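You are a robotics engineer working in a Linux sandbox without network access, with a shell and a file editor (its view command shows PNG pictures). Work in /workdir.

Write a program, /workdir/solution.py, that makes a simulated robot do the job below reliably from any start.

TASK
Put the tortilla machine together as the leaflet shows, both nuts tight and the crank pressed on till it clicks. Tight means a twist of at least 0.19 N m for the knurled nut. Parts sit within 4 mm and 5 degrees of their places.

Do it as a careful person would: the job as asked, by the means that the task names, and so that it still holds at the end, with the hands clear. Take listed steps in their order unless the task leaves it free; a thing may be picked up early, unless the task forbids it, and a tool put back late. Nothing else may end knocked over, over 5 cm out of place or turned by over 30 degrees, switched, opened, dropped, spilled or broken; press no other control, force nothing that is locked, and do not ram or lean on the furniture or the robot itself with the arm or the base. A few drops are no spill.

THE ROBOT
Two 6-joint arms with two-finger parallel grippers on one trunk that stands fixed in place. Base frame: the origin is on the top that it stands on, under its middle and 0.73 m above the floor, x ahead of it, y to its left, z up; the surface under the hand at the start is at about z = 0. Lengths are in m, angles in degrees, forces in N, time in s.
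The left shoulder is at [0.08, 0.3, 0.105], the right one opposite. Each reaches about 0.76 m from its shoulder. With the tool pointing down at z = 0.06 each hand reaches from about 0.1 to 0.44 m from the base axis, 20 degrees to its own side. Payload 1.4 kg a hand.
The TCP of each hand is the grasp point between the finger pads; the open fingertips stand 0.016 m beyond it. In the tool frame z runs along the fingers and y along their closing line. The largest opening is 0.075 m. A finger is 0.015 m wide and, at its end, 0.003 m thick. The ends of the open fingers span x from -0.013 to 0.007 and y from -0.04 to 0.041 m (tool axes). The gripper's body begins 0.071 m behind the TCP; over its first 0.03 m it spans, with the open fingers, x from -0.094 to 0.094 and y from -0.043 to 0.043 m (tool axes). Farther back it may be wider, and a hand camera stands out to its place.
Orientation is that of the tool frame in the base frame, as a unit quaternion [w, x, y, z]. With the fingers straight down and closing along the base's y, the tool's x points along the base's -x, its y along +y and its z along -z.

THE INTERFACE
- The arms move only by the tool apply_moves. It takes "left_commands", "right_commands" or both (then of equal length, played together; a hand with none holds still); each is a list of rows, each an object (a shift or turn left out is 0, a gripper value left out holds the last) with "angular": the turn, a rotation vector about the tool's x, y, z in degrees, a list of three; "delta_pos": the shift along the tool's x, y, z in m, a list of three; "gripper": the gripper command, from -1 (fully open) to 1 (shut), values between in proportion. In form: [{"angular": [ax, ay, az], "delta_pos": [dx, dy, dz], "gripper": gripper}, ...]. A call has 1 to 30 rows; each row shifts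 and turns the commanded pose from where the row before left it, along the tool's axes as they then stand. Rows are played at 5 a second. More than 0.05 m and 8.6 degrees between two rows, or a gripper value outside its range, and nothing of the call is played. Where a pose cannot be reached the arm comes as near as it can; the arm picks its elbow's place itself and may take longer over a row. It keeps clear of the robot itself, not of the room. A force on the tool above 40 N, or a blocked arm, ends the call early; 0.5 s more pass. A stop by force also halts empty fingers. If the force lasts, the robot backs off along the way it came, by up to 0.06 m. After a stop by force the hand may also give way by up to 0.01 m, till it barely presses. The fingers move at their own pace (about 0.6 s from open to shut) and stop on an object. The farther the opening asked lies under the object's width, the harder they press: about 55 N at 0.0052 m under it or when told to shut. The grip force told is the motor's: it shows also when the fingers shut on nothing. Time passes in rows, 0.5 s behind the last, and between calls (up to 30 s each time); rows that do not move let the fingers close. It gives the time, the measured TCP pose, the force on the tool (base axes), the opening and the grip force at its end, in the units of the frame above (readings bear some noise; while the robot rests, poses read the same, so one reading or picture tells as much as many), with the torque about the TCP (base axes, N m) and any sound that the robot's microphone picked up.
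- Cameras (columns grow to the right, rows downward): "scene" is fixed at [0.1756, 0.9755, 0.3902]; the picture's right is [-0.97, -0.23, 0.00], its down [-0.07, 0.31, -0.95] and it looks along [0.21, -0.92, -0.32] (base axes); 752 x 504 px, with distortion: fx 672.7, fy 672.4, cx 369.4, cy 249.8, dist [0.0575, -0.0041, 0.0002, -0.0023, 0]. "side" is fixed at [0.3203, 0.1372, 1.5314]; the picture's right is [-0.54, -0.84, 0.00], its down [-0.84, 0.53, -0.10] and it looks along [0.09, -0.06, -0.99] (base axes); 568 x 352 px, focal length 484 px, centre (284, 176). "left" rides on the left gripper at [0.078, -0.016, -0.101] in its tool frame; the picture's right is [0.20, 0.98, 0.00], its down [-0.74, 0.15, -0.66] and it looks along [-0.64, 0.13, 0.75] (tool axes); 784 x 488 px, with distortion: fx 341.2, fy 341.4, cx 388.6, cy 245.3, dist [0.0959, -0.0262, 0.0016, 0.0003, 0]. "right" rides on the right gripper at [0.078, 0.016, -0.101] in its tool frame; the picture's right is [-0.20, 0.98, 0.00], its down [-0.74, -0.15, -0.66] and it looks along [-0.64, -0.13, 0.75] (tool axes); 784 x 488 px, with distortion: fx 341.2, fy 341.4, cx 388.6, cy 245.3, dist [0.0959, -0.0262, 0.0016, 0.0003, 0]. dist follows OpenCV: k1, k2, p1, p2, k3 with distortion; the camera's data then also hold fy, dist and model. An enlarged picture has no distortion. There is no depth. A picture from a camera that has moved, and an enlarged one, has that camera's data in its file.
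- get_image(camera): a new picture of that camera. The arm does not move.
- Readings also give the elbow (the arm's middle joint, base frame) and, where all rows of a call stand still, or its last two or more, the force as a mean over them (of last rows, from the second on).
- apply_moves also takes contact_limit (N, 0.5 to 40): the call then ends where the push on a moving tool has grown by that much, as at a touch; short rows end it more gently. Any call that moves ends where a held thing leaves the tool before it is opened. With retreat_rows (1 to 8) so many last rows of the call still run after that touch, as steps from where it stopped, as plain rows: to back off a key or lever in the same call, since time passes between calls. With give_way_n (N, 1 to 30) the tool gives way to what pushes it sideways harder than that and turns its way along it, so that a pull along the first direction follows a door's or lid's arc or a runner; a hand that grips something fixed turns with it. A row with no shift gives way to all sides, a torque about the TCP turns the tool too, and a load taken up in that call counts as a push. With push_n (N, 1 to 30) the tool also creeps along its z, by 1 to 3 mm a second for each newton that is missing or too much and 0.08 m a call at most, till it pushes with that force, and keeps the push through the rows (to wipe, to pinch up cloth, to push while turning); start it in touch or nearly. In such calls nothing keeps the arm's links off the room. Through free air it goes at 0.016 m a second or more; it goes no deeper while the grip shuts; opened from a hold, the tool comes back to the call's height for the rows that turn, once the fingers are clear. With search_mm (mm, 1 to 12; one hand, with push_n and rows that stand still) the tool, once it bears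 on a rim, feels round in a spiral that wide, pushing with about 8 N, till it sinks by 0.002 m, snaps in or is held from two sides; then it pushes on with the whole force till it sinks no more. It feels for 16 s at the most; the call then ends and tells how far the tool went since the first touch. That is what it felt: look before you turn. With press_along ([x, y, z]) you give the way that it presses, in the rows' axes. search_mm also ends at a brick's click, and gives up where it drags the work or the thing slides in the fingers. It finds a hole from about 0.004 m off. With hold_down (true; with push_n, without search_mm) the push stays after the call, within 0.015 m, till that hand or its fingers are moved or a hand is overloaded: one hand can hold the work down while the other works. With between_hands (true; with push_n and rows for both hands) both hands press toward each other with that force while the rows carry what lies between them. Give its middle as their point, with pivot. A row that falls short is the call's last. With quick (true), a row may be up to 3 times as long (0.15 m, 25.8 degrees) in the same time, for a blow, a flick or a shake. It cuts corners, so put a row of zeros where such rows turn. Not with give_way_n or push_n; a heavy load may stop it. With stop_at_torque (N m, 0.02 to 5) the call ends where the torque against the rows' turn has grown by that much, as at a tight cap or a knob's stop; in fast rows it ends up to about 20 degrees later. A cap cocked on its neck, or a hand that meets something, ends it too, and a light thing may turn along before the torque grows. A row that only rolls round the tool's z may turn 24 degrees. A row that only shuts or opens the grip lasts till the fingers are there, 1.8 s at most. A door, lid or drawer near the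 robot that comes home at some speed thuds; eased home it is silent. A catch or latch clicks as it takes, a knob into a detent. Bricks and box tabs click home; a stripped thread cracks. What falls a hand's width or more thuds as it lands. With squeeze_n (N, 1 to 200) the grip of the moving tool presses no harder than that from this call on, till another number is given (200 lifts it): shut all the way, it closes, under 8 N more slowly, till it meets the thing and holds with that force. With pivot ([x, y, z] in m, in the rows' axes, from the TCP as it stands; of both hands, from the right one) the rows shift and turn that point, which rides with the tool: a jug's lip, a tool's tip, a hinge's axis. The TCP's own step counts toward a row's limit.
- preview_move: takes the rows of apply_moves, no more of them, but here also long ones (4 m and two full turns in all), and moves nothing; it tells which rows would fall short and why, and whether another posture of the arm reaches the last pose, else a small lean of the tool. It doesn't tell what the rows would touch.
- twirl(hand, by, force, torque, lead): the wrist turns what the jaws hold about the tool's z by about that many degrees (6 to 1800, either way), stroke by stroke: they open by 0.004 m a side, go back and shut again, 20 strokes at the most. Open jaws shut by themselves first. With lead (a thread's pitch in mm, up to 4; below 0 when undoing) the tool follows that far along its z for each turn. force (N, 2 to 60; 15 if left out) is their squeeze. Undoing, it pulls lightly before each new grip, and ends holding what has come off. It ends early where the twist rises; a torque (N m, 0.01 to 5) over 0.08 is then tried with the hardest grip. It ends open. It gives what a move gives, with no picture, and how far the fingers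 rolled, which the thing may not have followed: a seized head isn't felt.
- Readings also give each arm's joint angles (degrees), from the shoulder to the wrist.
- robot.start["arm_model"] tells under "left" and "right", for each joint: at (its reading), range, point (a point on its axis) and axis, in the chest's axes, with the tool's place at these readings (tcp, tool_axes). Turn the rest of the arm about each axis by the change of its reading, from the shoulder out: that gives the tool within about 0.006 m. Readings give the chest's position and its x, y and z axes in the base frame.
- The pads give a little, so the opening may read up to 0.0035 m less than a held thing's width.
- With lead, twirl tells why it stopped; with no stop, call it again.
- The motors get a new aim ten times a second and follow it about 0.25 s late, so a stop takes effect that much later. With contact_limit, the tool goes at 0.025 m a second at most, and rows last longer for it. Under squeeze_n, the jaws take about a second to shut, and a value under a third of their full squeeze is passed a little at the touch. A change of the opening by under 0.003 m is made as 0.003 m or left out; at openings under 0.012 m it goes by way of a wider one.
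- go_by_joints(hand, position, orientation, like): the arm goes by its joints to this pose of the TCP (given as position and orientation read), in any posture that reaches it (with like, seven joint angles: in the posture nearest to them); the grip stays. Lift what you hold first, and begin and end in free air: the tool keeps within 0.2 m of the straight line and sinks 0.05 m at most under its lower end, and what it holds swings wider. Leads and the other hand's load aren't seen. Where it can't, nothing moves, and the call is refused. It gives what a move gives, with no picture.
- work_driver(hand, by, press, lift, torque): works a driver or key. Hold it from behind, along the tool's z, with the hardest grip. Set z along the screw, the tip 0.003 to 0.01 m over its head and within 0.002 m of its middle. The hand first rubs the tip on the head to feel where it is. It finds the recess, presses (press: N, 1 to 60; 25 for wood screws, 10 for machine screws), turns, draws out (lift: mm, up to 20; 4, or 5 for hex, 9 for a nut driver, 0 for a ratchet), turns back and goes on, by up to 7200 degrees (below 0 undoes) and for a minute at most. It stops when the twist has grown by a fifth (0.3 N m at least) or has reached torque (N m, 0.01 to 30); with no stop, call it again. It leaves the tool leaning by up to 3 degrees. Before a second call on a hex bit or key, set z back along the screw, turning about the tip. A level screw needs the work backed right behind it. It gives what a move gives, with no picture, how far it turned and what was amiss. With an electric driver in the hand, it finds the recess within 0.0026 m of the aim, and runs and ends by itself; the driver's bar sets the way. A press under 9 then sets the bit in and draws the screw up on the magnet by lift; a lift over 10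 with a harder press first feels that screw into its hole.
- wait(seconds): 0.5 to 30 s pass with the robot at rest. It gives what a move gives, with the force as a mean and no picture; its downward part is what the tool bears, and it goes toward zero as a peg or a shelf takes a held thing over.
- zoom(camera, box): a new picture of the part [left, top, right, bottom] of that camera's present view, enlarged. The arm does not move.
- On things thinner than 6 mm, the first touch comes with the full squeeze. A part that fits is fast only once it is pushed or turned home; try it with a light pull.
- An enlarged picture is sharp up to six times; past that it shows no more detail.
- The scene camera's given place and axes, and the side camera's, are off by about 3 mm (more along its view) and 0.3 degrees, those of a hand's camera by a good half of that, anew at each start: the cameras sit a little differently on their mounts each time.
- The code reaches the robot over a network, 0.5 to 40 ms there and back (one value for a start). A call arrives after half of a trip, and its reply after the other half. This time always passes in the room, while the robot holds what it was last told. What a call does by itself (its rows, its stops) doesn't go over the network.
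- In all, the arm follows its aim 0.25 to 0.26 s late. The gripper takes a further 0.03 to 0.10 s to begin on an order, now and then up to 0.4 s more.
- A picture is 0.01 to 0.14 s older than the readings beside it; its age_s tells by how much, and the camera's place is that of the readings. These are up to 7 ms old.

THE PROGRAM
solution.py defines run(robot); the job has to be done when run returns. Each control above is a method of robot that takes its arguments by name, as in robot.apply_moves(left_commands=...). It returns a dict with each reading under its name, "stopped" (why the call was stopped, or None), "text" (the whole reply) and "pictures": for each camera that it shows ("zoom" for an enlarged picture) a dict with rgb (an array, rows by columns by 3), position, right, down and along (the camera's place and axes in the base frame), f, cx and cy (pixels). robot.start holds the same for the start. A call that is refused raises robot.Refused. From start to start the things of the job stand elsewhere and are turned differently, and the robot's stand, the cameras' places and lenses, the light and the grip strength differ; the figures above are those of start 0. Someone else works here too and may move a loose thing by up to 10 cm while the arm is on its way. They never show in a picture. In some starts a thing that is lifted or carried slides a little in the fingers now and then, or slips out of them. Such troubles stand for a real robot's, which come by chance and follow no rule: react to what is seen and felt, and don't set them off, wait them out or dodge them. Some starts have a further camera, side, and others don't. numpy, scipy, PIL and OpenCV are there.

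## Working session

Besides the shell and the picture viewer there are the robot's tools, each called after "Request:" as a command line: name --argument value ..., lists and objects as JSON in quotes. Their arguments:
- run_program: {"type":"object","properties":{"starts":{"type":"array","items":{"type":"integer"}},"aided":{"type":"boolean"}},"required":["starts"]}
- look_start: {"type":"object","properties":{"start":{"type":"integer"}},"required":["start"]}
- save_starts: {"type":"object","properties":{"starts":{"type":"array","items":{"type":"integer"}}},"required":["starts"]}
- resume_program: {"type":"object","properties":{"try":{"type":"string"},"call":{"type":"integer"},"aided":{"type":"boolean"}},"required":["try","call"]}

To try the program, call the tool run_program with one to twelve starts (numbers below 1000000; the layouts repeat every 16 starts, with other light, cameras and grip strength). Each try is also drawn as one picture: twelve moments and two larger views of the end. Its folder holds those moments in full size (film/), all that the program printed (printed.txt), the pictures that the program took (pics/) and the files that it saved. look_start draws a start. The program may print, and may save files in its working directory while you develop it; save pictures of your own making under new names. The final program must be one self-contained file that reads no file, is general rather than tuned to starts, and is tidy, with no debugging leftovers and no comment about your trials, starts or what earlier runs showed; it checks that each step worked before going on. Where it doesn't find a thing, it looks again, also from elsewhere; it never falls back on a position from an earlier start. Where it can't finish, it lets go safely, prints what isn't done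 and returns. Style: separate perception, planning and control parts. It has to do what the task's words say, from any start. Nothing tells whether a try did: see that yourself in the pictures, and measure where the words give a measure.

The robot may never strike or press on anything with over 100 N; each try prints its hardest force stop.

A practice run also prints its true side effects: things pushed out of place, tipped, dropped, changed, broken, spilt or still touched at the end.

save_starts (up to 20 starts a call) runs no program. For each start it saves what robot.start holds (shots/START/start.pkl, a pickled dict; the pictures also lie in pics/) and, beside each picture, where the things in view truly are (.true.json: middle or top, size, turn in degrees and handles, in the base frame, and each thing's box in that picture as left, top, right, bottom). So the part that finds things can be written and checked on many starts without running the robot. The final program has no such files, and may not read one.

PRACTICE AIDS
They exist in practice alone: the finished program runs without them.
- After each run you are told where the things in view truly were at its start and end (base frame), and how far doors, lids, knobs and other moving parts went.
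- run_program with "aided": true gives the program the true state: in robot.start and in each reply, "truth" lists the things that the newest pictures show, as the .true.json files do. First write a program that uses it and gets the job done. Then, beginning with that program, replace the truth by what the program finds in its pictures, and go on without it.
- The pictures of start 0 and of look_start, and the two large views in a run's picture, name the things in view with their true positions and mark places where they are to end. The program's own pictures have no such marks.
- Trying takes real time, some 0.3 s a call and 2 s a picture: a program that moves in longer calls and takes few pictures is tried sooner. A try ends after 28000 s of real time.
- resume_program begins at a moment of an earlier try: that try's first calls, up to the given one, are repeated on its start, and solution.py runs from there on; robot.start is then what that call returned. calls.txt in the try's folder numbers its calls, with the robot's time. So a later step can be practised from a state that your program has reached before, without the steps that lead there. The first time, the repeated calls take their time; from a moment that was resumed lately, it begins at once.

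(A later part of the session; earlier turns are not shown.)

View /workdir/runs/003_start0/film.png

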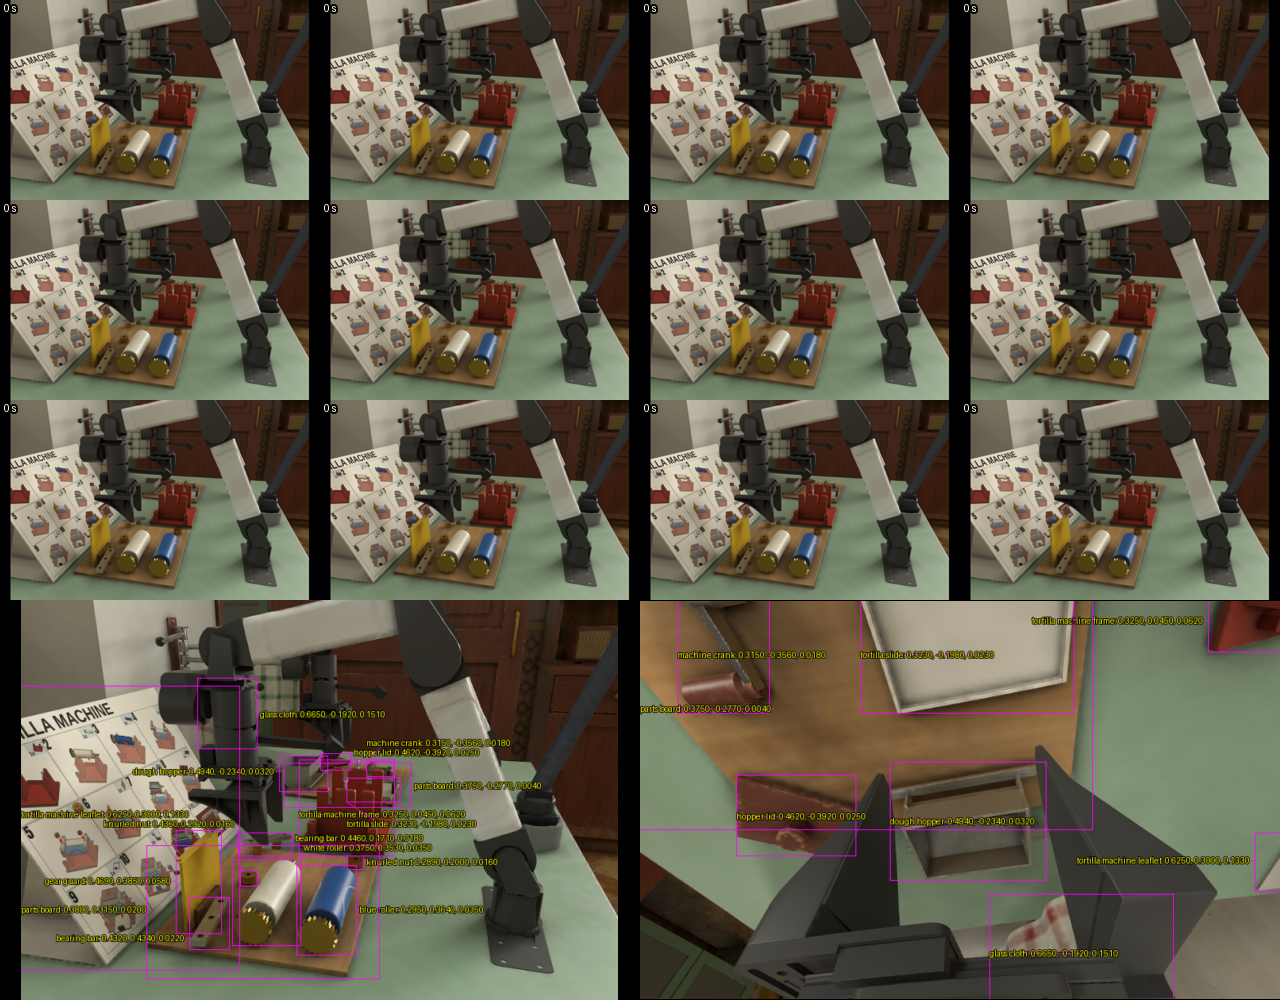

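```bash
cd /workdir; cat > lib0.py <<'E'
import numpy as np, pickle, os
from scipy.spatial.transform import Rotation as Rot
np.set_printoptions(precision=4,suppress=True,linewidth=160)
def qR(q): return Rot.from_quat([q[1],q[2],q[3],q[0]]).as_matrix()
DOWN=np.diag([-1.,1,-1])
def rv(v): return Rot.from_rotvec(np.radians(v)).as_matrix()
def Rz(a): return rv([0,0,a])
def Ry(a): return rv([0,a,0])
def Rx(a): return rv([a,0,0])
def logR(R): return np.degrees(Rot.from_matrix(R).as_rotvec())
def rows_between(p0,R0,p1,R1,step=0.03,astep=7,nmin=1):
    w=logR(R0.T@R1); d=np.asarray(p1)-p0
    n=max(nmin,int(np.ceil(np.linalg.norm(d)/step)),int(np.ceil(np.linalg.norm(w)/astep)))
    rows=[];R=R0
    for i in range(n):
        rows.append({'delta_pos':(R.T@d/n).tolist(),'angular':(w/n).tolist()})
        R=R@rv(w/n)
    return rows
class Bot:
    def __init__(s,robot):
        s.r=robot; s.last=robot.start; s.log=[]
    def pose(s,h): return np.array(s.last[h+'_position']),qR(s.last[h+'_orientation'])
    def call(s,name,**k):
        r=getattr(s.r,name)(**k)
        if 'left_position' in r: s.last=r
        s.log.append((name,k,{a:b for a,b in r.items() if a!='pictures'}))
        return r
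    def goto(s,h,p,R,p0=None,R0=None,step=0.03,astep=7,**k):
        if p0 is None: p0,R0=s.pose(h)
        rows=rows_between(p0,R0,p,R,step,astep)
        for i in range(0,len(rows),30):
            r=s.call('apply_moves',**{h+'_commands':rows[i:i+30]},**k)
        q,Q=s.pose(h)
        print(h,'goto',np.array(p),'err',(q-p)*1000,logR(Q@R.T).round(2),'F',r[h+'_contact_force'],r['stopped'],'J',r[h+'_joint angles'])
        return r
E
cat > solution.py <<'E'
import sys,os
print(os.getcwd(),sys.path)
sys.path.insert(0,'/workdir')
from lib0 import *
def run(robot):
    b=Bot(robot)
    p,R=b.pose('left')
    r=b.goto('left',[0.36,0.3,0.22],DOWN)
    print(r['text']); print(r.keys()); print(r['pictures'].keys())
    r=b.call('apply_moves',left_commands=[{}]); print(r['text'])
    r=b.call('apply_moves',left_commands=[{}]); print(r['left_position'])
    for z in (0.35,):
      for y in (0.3,):
        r=b.goto('left',[0.40,y,z],Ry(-60)@DOWN)
        r=robot.get_image(camera='left'); print(r['text'])
E
```

```text
(no output)
```

Request:
run_program --starts '[0]'

```text
start 0: the program ran to its end; ended at 5 s after 5 calls; force stops 0; side effects: none; picture: runs/004_start0/film.png
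truly, at the start (base frame, m): tortilla machine frame middle [0.325, 0.045, 0.062], turned -90.0 degrees; white roller middle [0.375, 0.353, 0.035], turned -180.0 degrees; blue roller middle [0.295, 0.364, 0.035], turned -180.0 degrees; bearing bar middle [0.446, 0.171, 0.018], turned 153.0 degrees; bearing bar middle [0.432, 0.434, 0.022], turned -174.0 degrees; gear guard middle [0.469, 0.385, 0.058], turned 0.0 degrees; dough hopper middle [0.494, -0.234, 0.032], turned -93.0 degrees; hopper lid middle [0.462, -0.392, 0.025], turned -128.0 degrees; tortilla slide middle [0.323, -0.198, 0.023], turned -94.0 degrees; knurled nut middle [0.436, 0.292, 0.016], turned 30.0 degrees; knurled nut middle [0.289, 0.2, 0.016], turned -90.0 degrees; machine crank middle [0.315, -0.356, 0.018], turned -4.0 degrees; parts board middle [0.38, 0.315, 0.02], turned -90.0 degrees; parts board middle [0.375, -0.277, 0.004], turned -94.0 degrees; tortilla machine leaflet middle [0.625, 0.3, 0.133], turned -90.0 degrees; glass cloth middle [0.665, -0.192, 0.151], its own corners [[0.763, -0.255, 0.049], [0.587, -0.117, 0.047], [0.576, -0.129, 0.05], [0.745, -0.27, 0.05]], 13% lying open
truly, at the end (base frame, m): tortilla machine frame middle [0.325, 0.045, 0.062], turned -90.0 degrees; white roller middle [0.375, 0.353, 0.035], turned -180.0 degrees; blue roller middle [0.295, 0.364, 0.035], turned -180.0 degrees; bearing bar middle [0.446, 0.171, 0.018], turned 153.0 degrees; bearing bar middle [0.432, 0.434, 0.022], turned -174.0 degrees; gear guard middle [0.469, 0.385, 0.058], turned 0.0 degrees; dough hopper middle [0.494, -0.234, 0.032], turned -93.0 degrees; hopper lid middle [0.462, -0.392, 0.025], turned -128.0 degrees; tortilla slide middle [0.323, -0.198, 0.023],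 turned -94.0 degrees; knurled nut middle [0.436, 0.292, 0.016], turned 30.0 degrees; knurled nut middle [0.289, 0.2, 0.016], turned -90.0 degrees; machine crank middle [0.315, -0.356, 0.018], turned -4.0 degrees; parts board middle [0.375, -0.277, 0.004], turned -94.0 degrees; glass cloth middle [0.665, -0.192, 0.151], its own corners [[0.763, -0.255, 0.049], [0.587, -0.117, 0.047], [0.576, -0.129, 0.05], [0.745, -0.27, 0.05]], 13% lying open; second towel arm middle [0.657, -0.306, 0.28], turned to 77.0 degrees (shut 0.0, open 122.0); lowest towel arm middle [0.694, -0.215, 0.25], turned to 42.0 degrees (shut 0.0, open 122.0)
truly, parts that move: second towel arm turns from 0 (shut) to 122 (open) degrees: 77 at the start, 77 to 77 on the way, 77 at the end; lowest towel arm turns from 0 (shut) to 122 (open) degrees: 42 at the start, 42 to 42 on the way, 42 at the end
8, 0.3]
t: 1.0
left_position: [0.3808, 0.2972, 0.1546]
left_orientation: [-0.008, 0.001, 1.0, -0.002]
left_contact_force: [1.7, 1.1, -1.2]
left_wrist_torque: [0.0, -0.06, 0.06]
left_opening: 0.075
left_gripper_force: 0.0
left_joint angles: [0.3, 22.4, 0.0, 71.1, 87.5, 89.8, 0.3]
left_elbow: [0.1799, 0.2992, 0.349]
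left hand out of reach, approached as far as the arm can: row 2 (row 2: joint 4 at its end (1 is at the shoulder); short by 0.008 m and 0.0 degrees)
right_position: [0.3875, -0.2209, 0.1185]
right_orientation: [-0.017, -0.001, 1.0, -0.002]
right_contact_force: [-0.8, 0.5, 0.3]
right_wrist_torque: [0.0, 0.0, -0.01]
right_opening: 0.075
right_gripper_force: 0.0
right_joint angles: [11.9, 26.2, 0.0, 74.0, 81.8, 89.7, 11.8]
right_elbow: [0.1941, -0.272, 0.342]
left joints allow a turn about the tool's z of: [120.0, -120.0]
chest position: [0.0001, -0.0002, 0.105]
chest axes: [[1.0, 0.0, 0.0], [0.0, 1.0, 0.0], [0.0, 0.0, 1.0]]
dict_keys(['stopped', 'text', 't', 'left_position', 'left_orientation', 'left_contact_force', 'left_wrist_torque', 'left_opening', 'left_gripper_force', 'left_joint angles', 'left_elbow', 'left hand out of reach, approached as far as the arm can', 'right_position', 'right_orientation', 'right_contact_force', 'right_wrist_torque', 'right_opening', 'right_gripper_force', 'right_joint angles', 'right_elbow', "left joints allow a turn about the tool's z of", 'chest position', 'chest axes', 'pictures'])
dict_keys([])
t: 1.7
left_position: [0.3809, 0.2972, 0.1545]
left_orientation: [-0.008, 0.001, 1.0, -0.002]
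left_contact_force: [-0.3, 0.3, -1.2]
left_mean force: [0.46, -0.11, -0.94]
left_wrist_torque: [-0.04, -0.01, -0.01]
left_opening: 0.075
left_gripper_force: 0.1
left_joint angles: [0.3, 22.4, 0.0, 71.1, 87.5, 89.8, 0.3]
left_elbow: [0.1809, 0.299, 0.349]
right_position: [0.3875, -0.2209, 0.1185]
right_orientation: [-0.017, -0.001, 1.0, -0.002]
right_contact_force: [-0.3, 0.2, 0.3]
right_mean force: [0.19, 0.45, -0.33]
right_wrist_torque: [0.02, -0.03, 0.0]
right_opening: 0.075
right_gripper_force: 0.1
right_joint angles: [11.9, 26.2, 0.0, 74.0, 81.8, 89.7, 11.8]
right_elbow: [0.1941, -0.272, 0.342]
left joints allow a turn about the tool's z of: [120.0, -120.0]
chest position: [0.0001, -0.0002, 0.105]
chest axes: [[1.0, 0.0, 0.0], [0.0, 1.0, 0.0], [0.0, 0.0, 1.0]]
[0.3809, 0.2972, 0.1545]
left goto [0.4  0.3  0.35] err [-1.6  0.   2.1] [ 0.16 -0.1  -0.04] F [2.5, -0.1, 4.5] None J [0.1, -15.5, 0.0, 82.6, 52.8, 90.1, -0.1]
taken
```

```bash
cd /workdir; ls runs/004_start0/pics; head -c 1500 runs/004_start0/printed.txt
```

```text
000_left.json
000_left.png
000_right.json
000_right.png
000_scene.json
000_scene.png
000_side.json
000_side.png
005_left.json
005_left.png
left goto [0.36 0.3  0.22] err [ 20.8  -2.8 -65.4] [-0.23  0.92 -0.11] F [1.7, 1.1, -1.2] None J [0.3, 22.4, 0.0, 71.1, 87.5, 89.8, 0.3]
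t: 1.0
left_position: [0.3808, 0.2972, 0.1546]
left_orientation: [-0.008, 0.001, 1.0, -0.002]
left_contact_force: [1.7, 1.1, -1.2]
left_wrist_torque: [0.0, -0.06, 0.06]
left_opening: 0.075
left_gripper_force: 0.0
left_joint angles: [0.3, 22.4, 0.0, 71.1, 87.5, 89.8, 0.3]
left_elbow: [0.1799, 0.2992, 0.349]
left hand out of reach, approached as far as the arm can: row 2 (row 2: joint 4 at its end (1 is at the shoulder); short by 0.008 m and 0.0 degrees)
right_position: [0.3875, -0.2209, 0.1185]
right_orientation: [-0.017, -0.001, 1.0, -0.002]
right_contact_force: [-0.8, 0.5, 0.3]
right_wrist_torque: [0.0, 0.0, -0.01]
right_opening: 0.075
right_gripper_force: 0.0
right_joint angles: [11.9, 26.2, 0.0, 74.0, 81.8, 89.7, 11.8]
right_elbow: [0.1941, -0.272, 0.342]
left joints allow a turn about the tool's z of: [120.0, -120.0]
chest position: [0.0001, -0.0002, 0.105]
chest axes: [[1.0, 0.0, 0.0], [0.0, 1.0, 0.0], [0.0, 0.0, 1.0]]
dict_keys(
```

View /workdir/runs/004_start0/film.png

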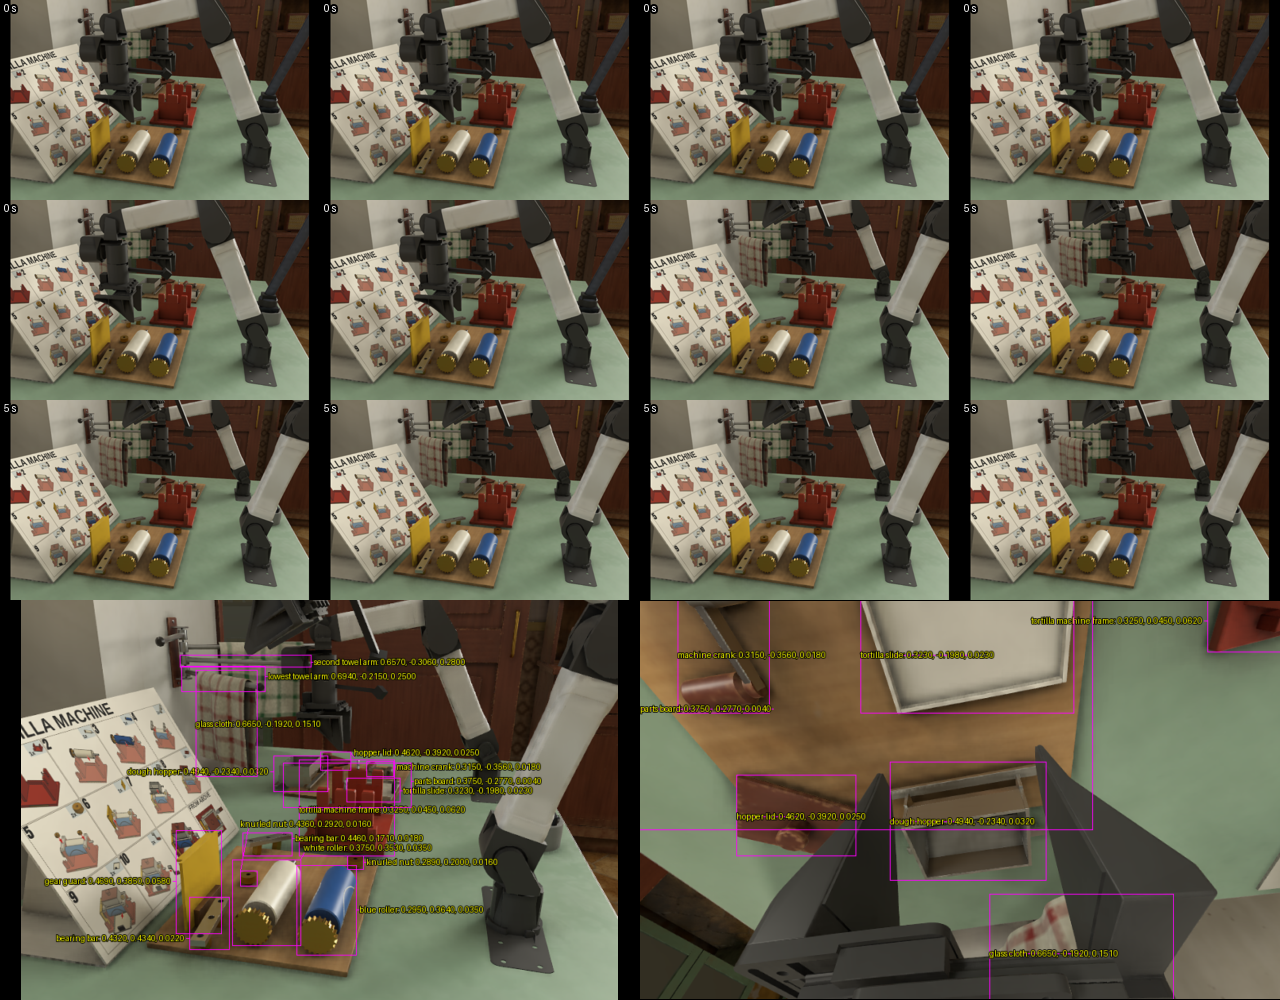

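```bash
cd /workdir; cat > solution.py <<'E'
import sys,os
sys.path.insert(0,'/workdir')
from lib0 import *
import cv2
def proj(c,P):
    d=np.array(P)-c['position']; x=d@c['right']/(d@c['along']); y=d@c['down']/(d@c['along'])
    r2=x*x+y*y; k=c.get('dist',[0]*5); f=1+k[0]*r2+k[1]*r2*r2
    return c['cx']+c['f']*x*f, c['cy']+c['f']*y*f
def run(robot):
    b=Bot(robot)
    b.goto('left',[0.39,0.3,0.15],DOWN)
    r=b.goto('left',[0.40,0.3,0.29],Ry(-45)@DOWN)
    r=b.goto('left',[0.40,0.3,0.29],Ry(-45)@DOWN)
    c=robot.get_image(camera='left')['pictures']['left']
    for i in range(3):
        for j in range(4):
            y=0.3+0.15-0.1*j
            z=0.265-0.075-i*0.072; x=0.53+z*0.7
            u,v=proj(c,[x,y,z]); print(u,v)
    for (y,z,pitch) in ((0.40,0.29,55),(0.2,0.29,55),(0.2,0.22,45),(0.40,0.22,45)):
        r=b.goto('left',[0.42,y,z],Ry(-pitch)@DOWN)
        c=robot.get_image(camera='left')['pictures']['left']
        robot.zoom(camera='left',box=[200,0,590,240])
E
```

```text
(no output)
```

Request:
run_program --starts '[0]'

```text
start 0: the program ran to its end; ended at 10 s after 16 calls; force stops 0; side effects: none; picture: runs/005_start0/film.png
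truly, at the start (base frame, m): tortilla machine frame middle [0.325, 0.045, 0.062], turned -90.0 degrees; white roller middle [0.375, 0.353, 0.035], turned -180.0 degrees; blue roller middle [0.295, 0.364, 0.035], turned -180.0 degrees; bearing bar middle [0.446, 0.171, 0.018], turned 153.0 degrees; bearing bar middle [0.432, 0.434, 0.022], turned -174.0 degrees; gear guard middle [0.469, 0.385, 0.058], turned 0.0 degrees; dough hopper middle [0.494, -0.234, 0.032], turned -93.0 degrees; hopper lid middle [0.462, -0.392, 0.025], turned -128.0 degrees; tortilla slide middle [0.323, -0.198, 0.023], turned -94.0 degrees; knurled nut middle [0.436, 0.292, 0.016], turned 30.0 degrees; knurled nut middle [0.289, 0.2, 0.016], turned -90.0 degrees; machine crank middle [0.315, -0.356, 0.018], turned -4.0 degrees; parts board middle [0.38, 0.315, 0.02], turned -90.0 degrees; parts board middle [0.375, -0.277, 0.004], turned -94.0 degrees; tortilla machine leaflet middle [0.625, 0.3, 0.133], turned -90.0 degrees; glass cloth middle [0.665, -0.192, 0.151], its own corners [[0.763, -0.255, 0.049], [0.587, -0.117, 0.047], [0.576, -0.129, 0.05], [0.745, -0.27, 0.05]], 13% lying open
truly, at the end (base frame, m): tortilla machine frame middle [0.325, 0.045, 0.062], turned -90.0 degrees; white roller middle [0.375, 0.353, 0.035], turned -180.0 degrees; blue roller middle [0.295, 0.364, 0.035], turned -180.0 degrees; bearing bar middle [0.446, 0.171, 0.018], turned 153.0 degrees; bearing bar middle [0.432, 0.434, 0.022], turned -174.0 degrees; gear guard middle [0.469, 0.385, 0.058], turned 0.0 degrees; dough hopper middle [0.494, -0.234, 0.032], turned -93.0 degrees; hopper lid middle [0.462, -0.392, 0.025], turned -128.0 degrees; tortilla slide middle [0.323, -0.198, 0.023],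 turned -94.0 degrees; knurled nut middle [0.436, 0.292, 0.016], turned 30.0 degrees; knurled nut middle [0.289, 0.2, 0.016], turned -90.0 degrees; machine crank middle [0.315, -0.356, 0.018], turned -4.0 degrees; parts board middle [0.375, -0.277, 0.004], turned -94.0 degrees; parts board middle [0.38, 0.315, 0.02], turned -90.0 degrees; tortilla machine leaflet middle [0.625, 0.3, 0.133], turned -90.0 degrees; glass cloth middle [0.665, -0.192, 0.151], its own corners [[0.763, -0.255, 0.049], [0.587, -0.117, 0.047], [0.576, -0.129, 0.05], [0.745, -0.27, 0.05]], 13% lying open
left goto [0.39 0.3  0.15] err [ 0.  -1.  -2.9] [-0.11  0.46  0.  ] F [-1.2, 0.9, -2.9] None J [0.1, 23.9, 0.0, 70.5, 86.0, 89.9, 0.1]
left goto [0.4  0.3  0.29] err [-1.   0.9  2.2] [ 0.17 -0.03  0.19] F [3.2, -1.0, 4.3] None J [0.0, -8.2, 0.0, 81.8, 61.4, 90.2, 0.0]
left goto [0.4  0.3  0.29] err [-0.6  0.1  0.2] [ 0.11 -0.28  0.04] F [1.1, 0.7, 1.8] None J [0.1, -8.6, 0.0, 82.7, 60.7, 90.2, 0.1]
490.2035414129363 189.58019361279509
409.69536404144617 175.32522847846582
323.9515283873051 159.3053275078359
229.28933610114058 140.7598405771718
520.3739318418473 112.62307063301415
429.5291369196699 94.02014972177051
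332.1937524122198 72.03666282707175
223.61191211600635 45.479080332315334
561.2171055742673 9.865869861617938
456.3932390844484 -15.959073872274189
342.8606127674543 -47.398730980172104
215.15106046616893 -85.64857910350514
left goto [0.42 0.4  0.29] err [ 0.1 -1.1  2.8] [ 0.26 -0.28  0.  ] F [-0.1, -1.2, 2.7] None J [-21.5, -9.3, 0.0, 89.2, 46.8, 72.6, -12.9]
left goto [0.42 0.2  0.29] err [-0.9  0.8 -2.1] [-0.5  -0.03 -0.78] F [-2.7, 2.1, -3.1] None J [21.3, -9.9, 0.0, 90.7, 45.9, 106.5, 12.5]
left goto [0.42 0.2  0.22] err [-0.7 -0.2  3. ] [ 0.19 -0.03  0.45] F [0.6, -0.9, 1.7] None J [20.3, -5.4, 0.0, 95.9, 46.4, 104.6, 14.8]
left goto [0.42 0.4  0.22] err [ 0.3  0.3 -3.7] [0.08 0.44 0.41] F [-3.3, -1.2, -3.7] None J [-19.9, -5.5, 0.0, 97.4, 45.2, 76.5, -14.2]
```

```bash
cd /workdir; ls runs/005_start0/pics; cat > mont.py <<'E'
import sys,cv2,numpy as np
# usage: mont.py out cols [rot] files...
def mont(out,files,cols=2,rot=False,scale=1.0):
    ims=[]
    for f in files:
        im=cv2.imread(f) if isinstance(f,str) else f
        if rot: im=im[::-1,::-1].copy()
        if scale!=1: im=cv2.resize(im,None,fx=scale,fy=scale,interpolation=cv2.INTER_AREA if scale<1 else cv2.INTER_CUBIC)
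        if isinstance(f,str): cv2.putText(im,f.split('/')[-1][:-4],(5,18),0,0.55,(0,255,255),1)
        ims.append(im)
    H=max(i.shape[0] for i in ims);W=max(i.shape[1] for i in ims)
    rows=(len(ims)+cols-1)//cols
    o=np.zeros((rows*H,cols*W,3),np.uint8)
    for k,i in enumerate(ims): o[k//cols*H:k//cols*H+i.shape[0],k%cols*W:k%cols*W+i.shape[1]]=i
    cv2.imwrite(out,o,[cv2.IMWRITE_JPEG_QUALITY,92])
if __name__=='__main__':
    a=sys.argv[1:]; rot='-r' in a; a=[x for x in a if x!='-r']
    sc=[float(x[2:]) for x in a if x.startswith('-s')]; a=[x for x in a if not x.startswith('-s')]
    mont(a[0],a[2:],int(a[1]),rot,sc[0] if sc else 1)
E
python3 mont.py v/a.jpg 2 -r runs/005_start0/pics/*zoom.png runs/005_start0/pics/004_left.png
```

```text
000_left.json
000_left.png
000_right.json
000_right.png
000_scene.json
000_scene.png
000_side.json
000_side.png
004_left.json
004_left.png
006_left.json
006_left.png
007_zoom.json
007_zoom.png
010_left.json
010_left.png
011_zoom.json
011_zoom.png
013_left.json
013_left.png
014_zoom.json
014_zoom.png
016_left.json
016_left.png
017_zoom.json
017_zoom.png
```

View /workdir/v/a.jpg

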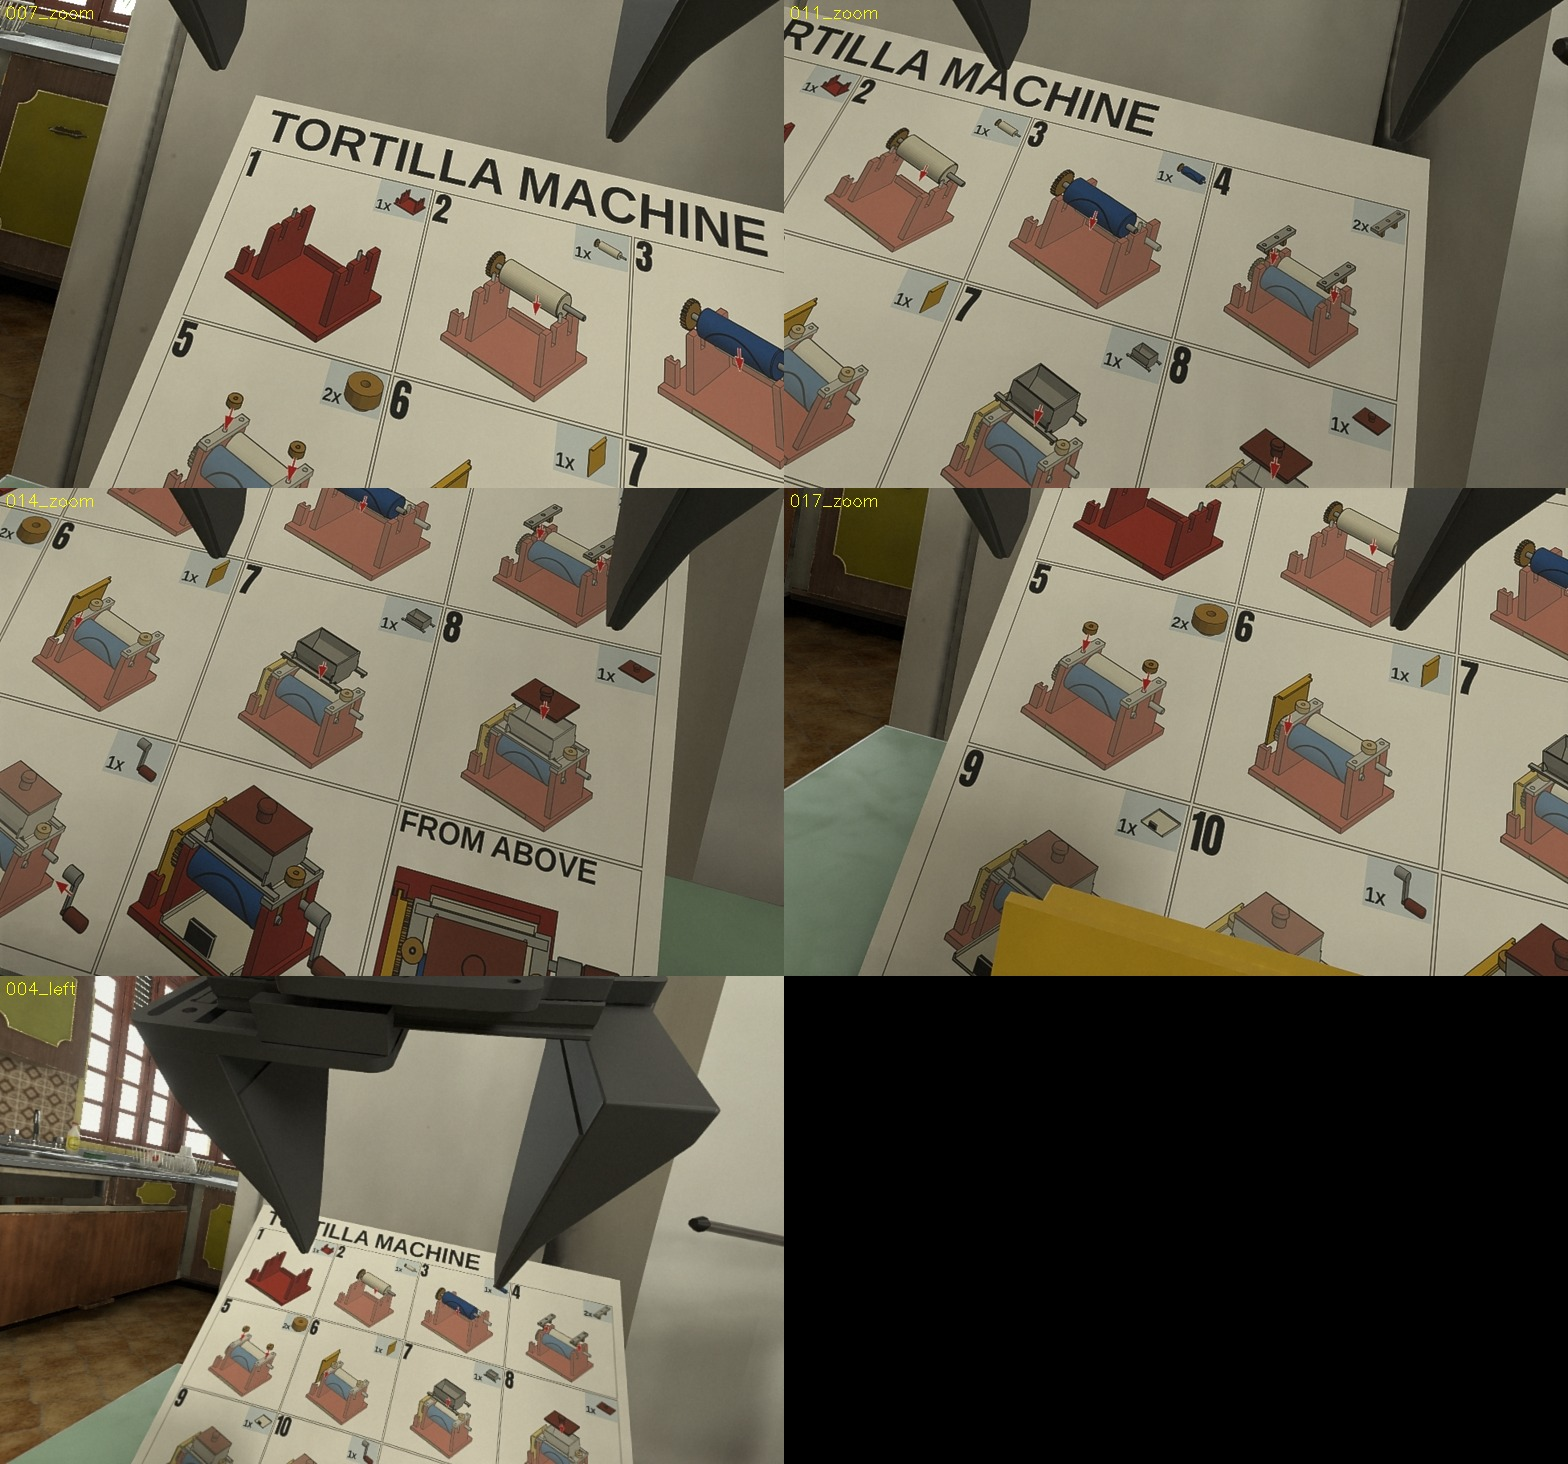

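```bash
cd /workdir; cat >> lib0.py <<'E'
def proj(c,P):
    d=np.array(P)-c['position']; x=d@c['right']/(d@c['along']); y=d@c['down']/(d@c['along'])
    r2=x*x+y*y; k=c.get('dist',[0]*5); f=1+k[0]*r2+k[1]*r2*r2
    return c['cx']+c['f']*x*f, c['cy']+c['f']*y*f
def zoom_at(robot,cam,c,P,w):
    u,v=proj(c,P); H,W=c['rgb'].shape[:2]; h=w*H/W
    u=min(max(u,w/2),W-w/2); v=min(max(v,h/2),H-h/2)
    return robot.zoom(camera=cam,box=[int(u-w/2),int(v-h/2),int(u+w/2),int(v+h/2)])['pictures']['zoom']
E
cat > solution.py <<'E'
import sys,os
sys.path.insert(0,'/workdir')
from lib0 import *
def run(robot):
    b=Bot(robot)
    b.goto('left',[0.39,0.3,0.15],DOWN)
    r=b.goto('left',[0.40,0.3,0.29],Ry(-45)@DOWN)
    for i in range(3):
        for j in range(4):
            y=0.3+0.15-0.1*j
            z=0.265-0.075-i*0.074; x=0.53+z*0.53
            pitch=[40,30,15][i]
            p=np.array([x-0.10,y-0.01,z+0.10+0.02*(i==2)])
            r=b.goto('left',p,Ry(-pitch)@DOWN)
            c=robot.get_image(camera='left')['pictures']['left']
            zoom_at(robot,'left',c,[x,y,z],230)
E
```

```text
(no output)
```

Request:
run_program --starts '[0]'

```text
start 0: the program ran to its end; ended at 22 s after 38 calls; force stops 0; side effects: none; picture: runs/006_start0/film.png
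truly, at the start (base frame, m): tortilla machine frame middle [0.325, 0.045, 0.062], turned -90.0 degrees; white roller middle [0.375, 0.353, 0.035], turned -180.0 degrees; blue roller middle [0.295, 0.364, 0.035], turned -180.0 degrees; bearing bar middle [0.446, 0.171, 0.018], turned 153.0 degrees; bearing bar middle [0.432, 0.434, 0.022], turned -174.0 degrees; gear guard middle [0.469, 0.385, 0.058], turned 0.0 degrees; dough hopper middle [0.494, -0.234, 0.032], turned -93.0 degrees; hopper lid middle [0.462, -0.392, 0.025], turned -128.0 degrees; tortilla slide middle [0.323, -0.198, 0.023], turned -94.0 degrees; knurled nut middle [0.436, 0.292, 0.016], turned 30.0 degrees; knurled nut middle [0.289, 0.2, 0.016], turned -90.0 degrees; machine crank middle [0.315, -0.356, 0.018], turned -4.0 degrees; parts board middle [0.38, 0.315, 0.02], turned -90.0 degrees; parts board middle [0.375, -0.277, 0.004], turned -94.0 degrees; tortilla machine leaflet middle [0.625, 0.3, 0.133], turned -90.0 degrees; glass cloth middle [0.665, -0.192, 0.151], its own corners [[0.763, -0.255, 0.049], [0.587, -0.117, 0.047], [0.576, -0.129, 0.05], [0.745, -0.27, 0.05]], 13% lying open
truly, at the end (base frame, m): tortilla machine frame middle [0.325, 0.045, 0.062], turned -90.0 degrees; white roller middle [0.375, 0.353, 0.035], turned -180.0 degrees; blue roller middle [0.295, 0.364, 0.035], turned -180.0 degrees; bearing bar middle [0.446, 0.171, 0.018], turned 153.0 degrees; bearing bar middle [0.432, 0.434, 0.022], turned -174.0 degrees; gear guard middle [0.469, 0.385, 0.058], turned 0.0 degrees; dough hopper middle [0.494, -0.234, 0.032], turned -93.0 degrees; hopper lid middle [0.462, -0.392, 0.025], turned -128.0 degrees; tortilla slide middle [0.323, -0.198, 0.023],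 turned -94.0 degrees; knurled nut middle [0.436, 0.292, 0.016], turned 30.0 degrees; knurled nut middle [0.289, 0.2, 0.016], turned -90.0 degrees; machine crank middle [0.315, -0.356, 0.018], turned -4.0 degrees; parts board middle [0.375, -0.277, 0.004], turned -94.0 degrees; tortilla machine leaflet middle [0.625, 0.3, 0.133], turned -90.0 degrees; parts board middle [0.38, 0.315, 0.02], turned -90.0 degrees; glass cloth middle [0.665, -0.192, 0.151], its own corners [[0.763, -0.255, 0.049], [0.587, -0.117, 0.047], [0.576, -0.129, 0.05], [0.745, -0.27, 0.05]], 13% lying open
truly, parts that move: second towel arm turns from 0 (shut) to 122 (open) degrees: 77 at the start, 77 to 77 on the way, 77 at the end
left goto [0.39 0.3  0.15] err [ 0.2 -1.  -3. ] [-0.23  0.57  0.11] F [2.5, 1.2, -1.0] None J [0.1, 24.1, 0.0, 70.4, 86.2, 89.8, 0.1]
left goto [0.4  0.3  0.29] err [-1.7  0.6  2.9] [ 0.26 -0.18 -0.02] F [1.0, 0.1, 2.1] None J [0.1, -8.5, 0.0, 81.9, 61.3, 90.3, -0.1]
left goto [0.5307 0.44   0.29  ] err [-17.2 -19.4   1.4] [-0.08 -1.22  0.22] F [-1.0, 0.1, -0.8] None J [-17.7, 36.5, 0.0, 20.1, 83.6, 78.5, -13.3]
left goto [0.5307 0.34   0.29  ] err [-2.2  0.1 -3.7] [-0.06  0.38 -0.51] F [0.5, -0.9, 1.4] None J [-5.9, 37.1, 0.0, 19.9, 83.7, 85.9, -4.9]
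left goto [0.5307 0.24   0.29  ] err [ 0.4 41.1  1.4] [-0.14 -0.5  -0.29] F [-2.3, 1.0, 0.1] None J [2.6, 39.1, 0.0, 14.8, 85.7, 91.3, 1.8]
left goto [0.5307 0.14   0.29  ] err [ -2.1 104.5  -0. ] [-0.24 -0.35 -0.33] F [0.1, -0.5, 0.3] None J [7.9, 39.5, 0.0, 14.3, 86.0, 94.7, 5.9]
left goto [0.4915 0.44   0.216 ] err [-0.78  0.6  -0.9 ] [0.66 0.2  0.65] F [5.7, 2.6, 4.2] None J [-19.7, 28.9, 0.0, 49.0, 73.4, 81.2, -16.9]
left goto [0.4915 0.34   0.216 ] err [ 0.12  0.4  -1.2 ] [-0.55  0.34 -0.15] F [7.2, 0.5, 3.1] None J [-6.2, 22.2, 0.0, 59.2, 69.1, 86.5, -5.2]
left goto [0.4915 0.24   0.216 ] err [ 0.02 -0.3   3.2 ] [ 0.01 -0.49 -0.47] F [-3.9, 0.4, -3.8] None J [8.9, 22.4, 0.0, 58.1, 69.3, 94.2, 7.2]
left goto [0.4915 0.14   0.216 ] err [-0.88  0.   -1.3 ] [0.05 0.09 0.25] F [-7.0, 3.4, -5.7] None J [22.5, 31.9, 0.0, 44.2, 76.0, 101.1, 19.9]
left goto [0.4523 0.44   0.162 ] err [0.04 0.   0.4 ] [ 0.44 -0.06  0.17] F [-8.7, -3.2, -4.5] None J [-19.5, 31.1, 0.0, 55.4, 79.1, 85.4, -18.8]
left goto [0.4523 0.34   0.162 ] err [ 0.34  0.   -1.6 ] [-0.07  0.64 -0.36] F [-0.2, 0.6, -0.6] None J [-5.9, 25.2, 0.0, 64.8, 75.7, 88.4, -5.9]
left goto [0.4523 0.24   0.162 ] err [0.34 0.5  2.8 ] [-0.23 -0.74 -0.03] F [2.6, -0.7, 2.0] None J [8.5, 24.7, 0.0, 64.5, 75.3, 92.0, 8.3]
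left goto [0.4523 0.14   0.162 ] err [-0.26  0.2   0.3 ] [-0.1  -0.06 -0.13] F [1.0, 0.5, 1.5] None J [22.2, 33.5, 0.0, 51.6, 80.9, 95.5, 21.4]
```

```bash
cd /workdir; L=($(ls runs/006_start0/pics/*zoom.png)); python3 mont.py v/a.jpg 2 -r ${L[@]:0:6}; python3 mont.py v/b.jpg 2 -r ${L[@]:6:6}
```

```text
(no output)
```

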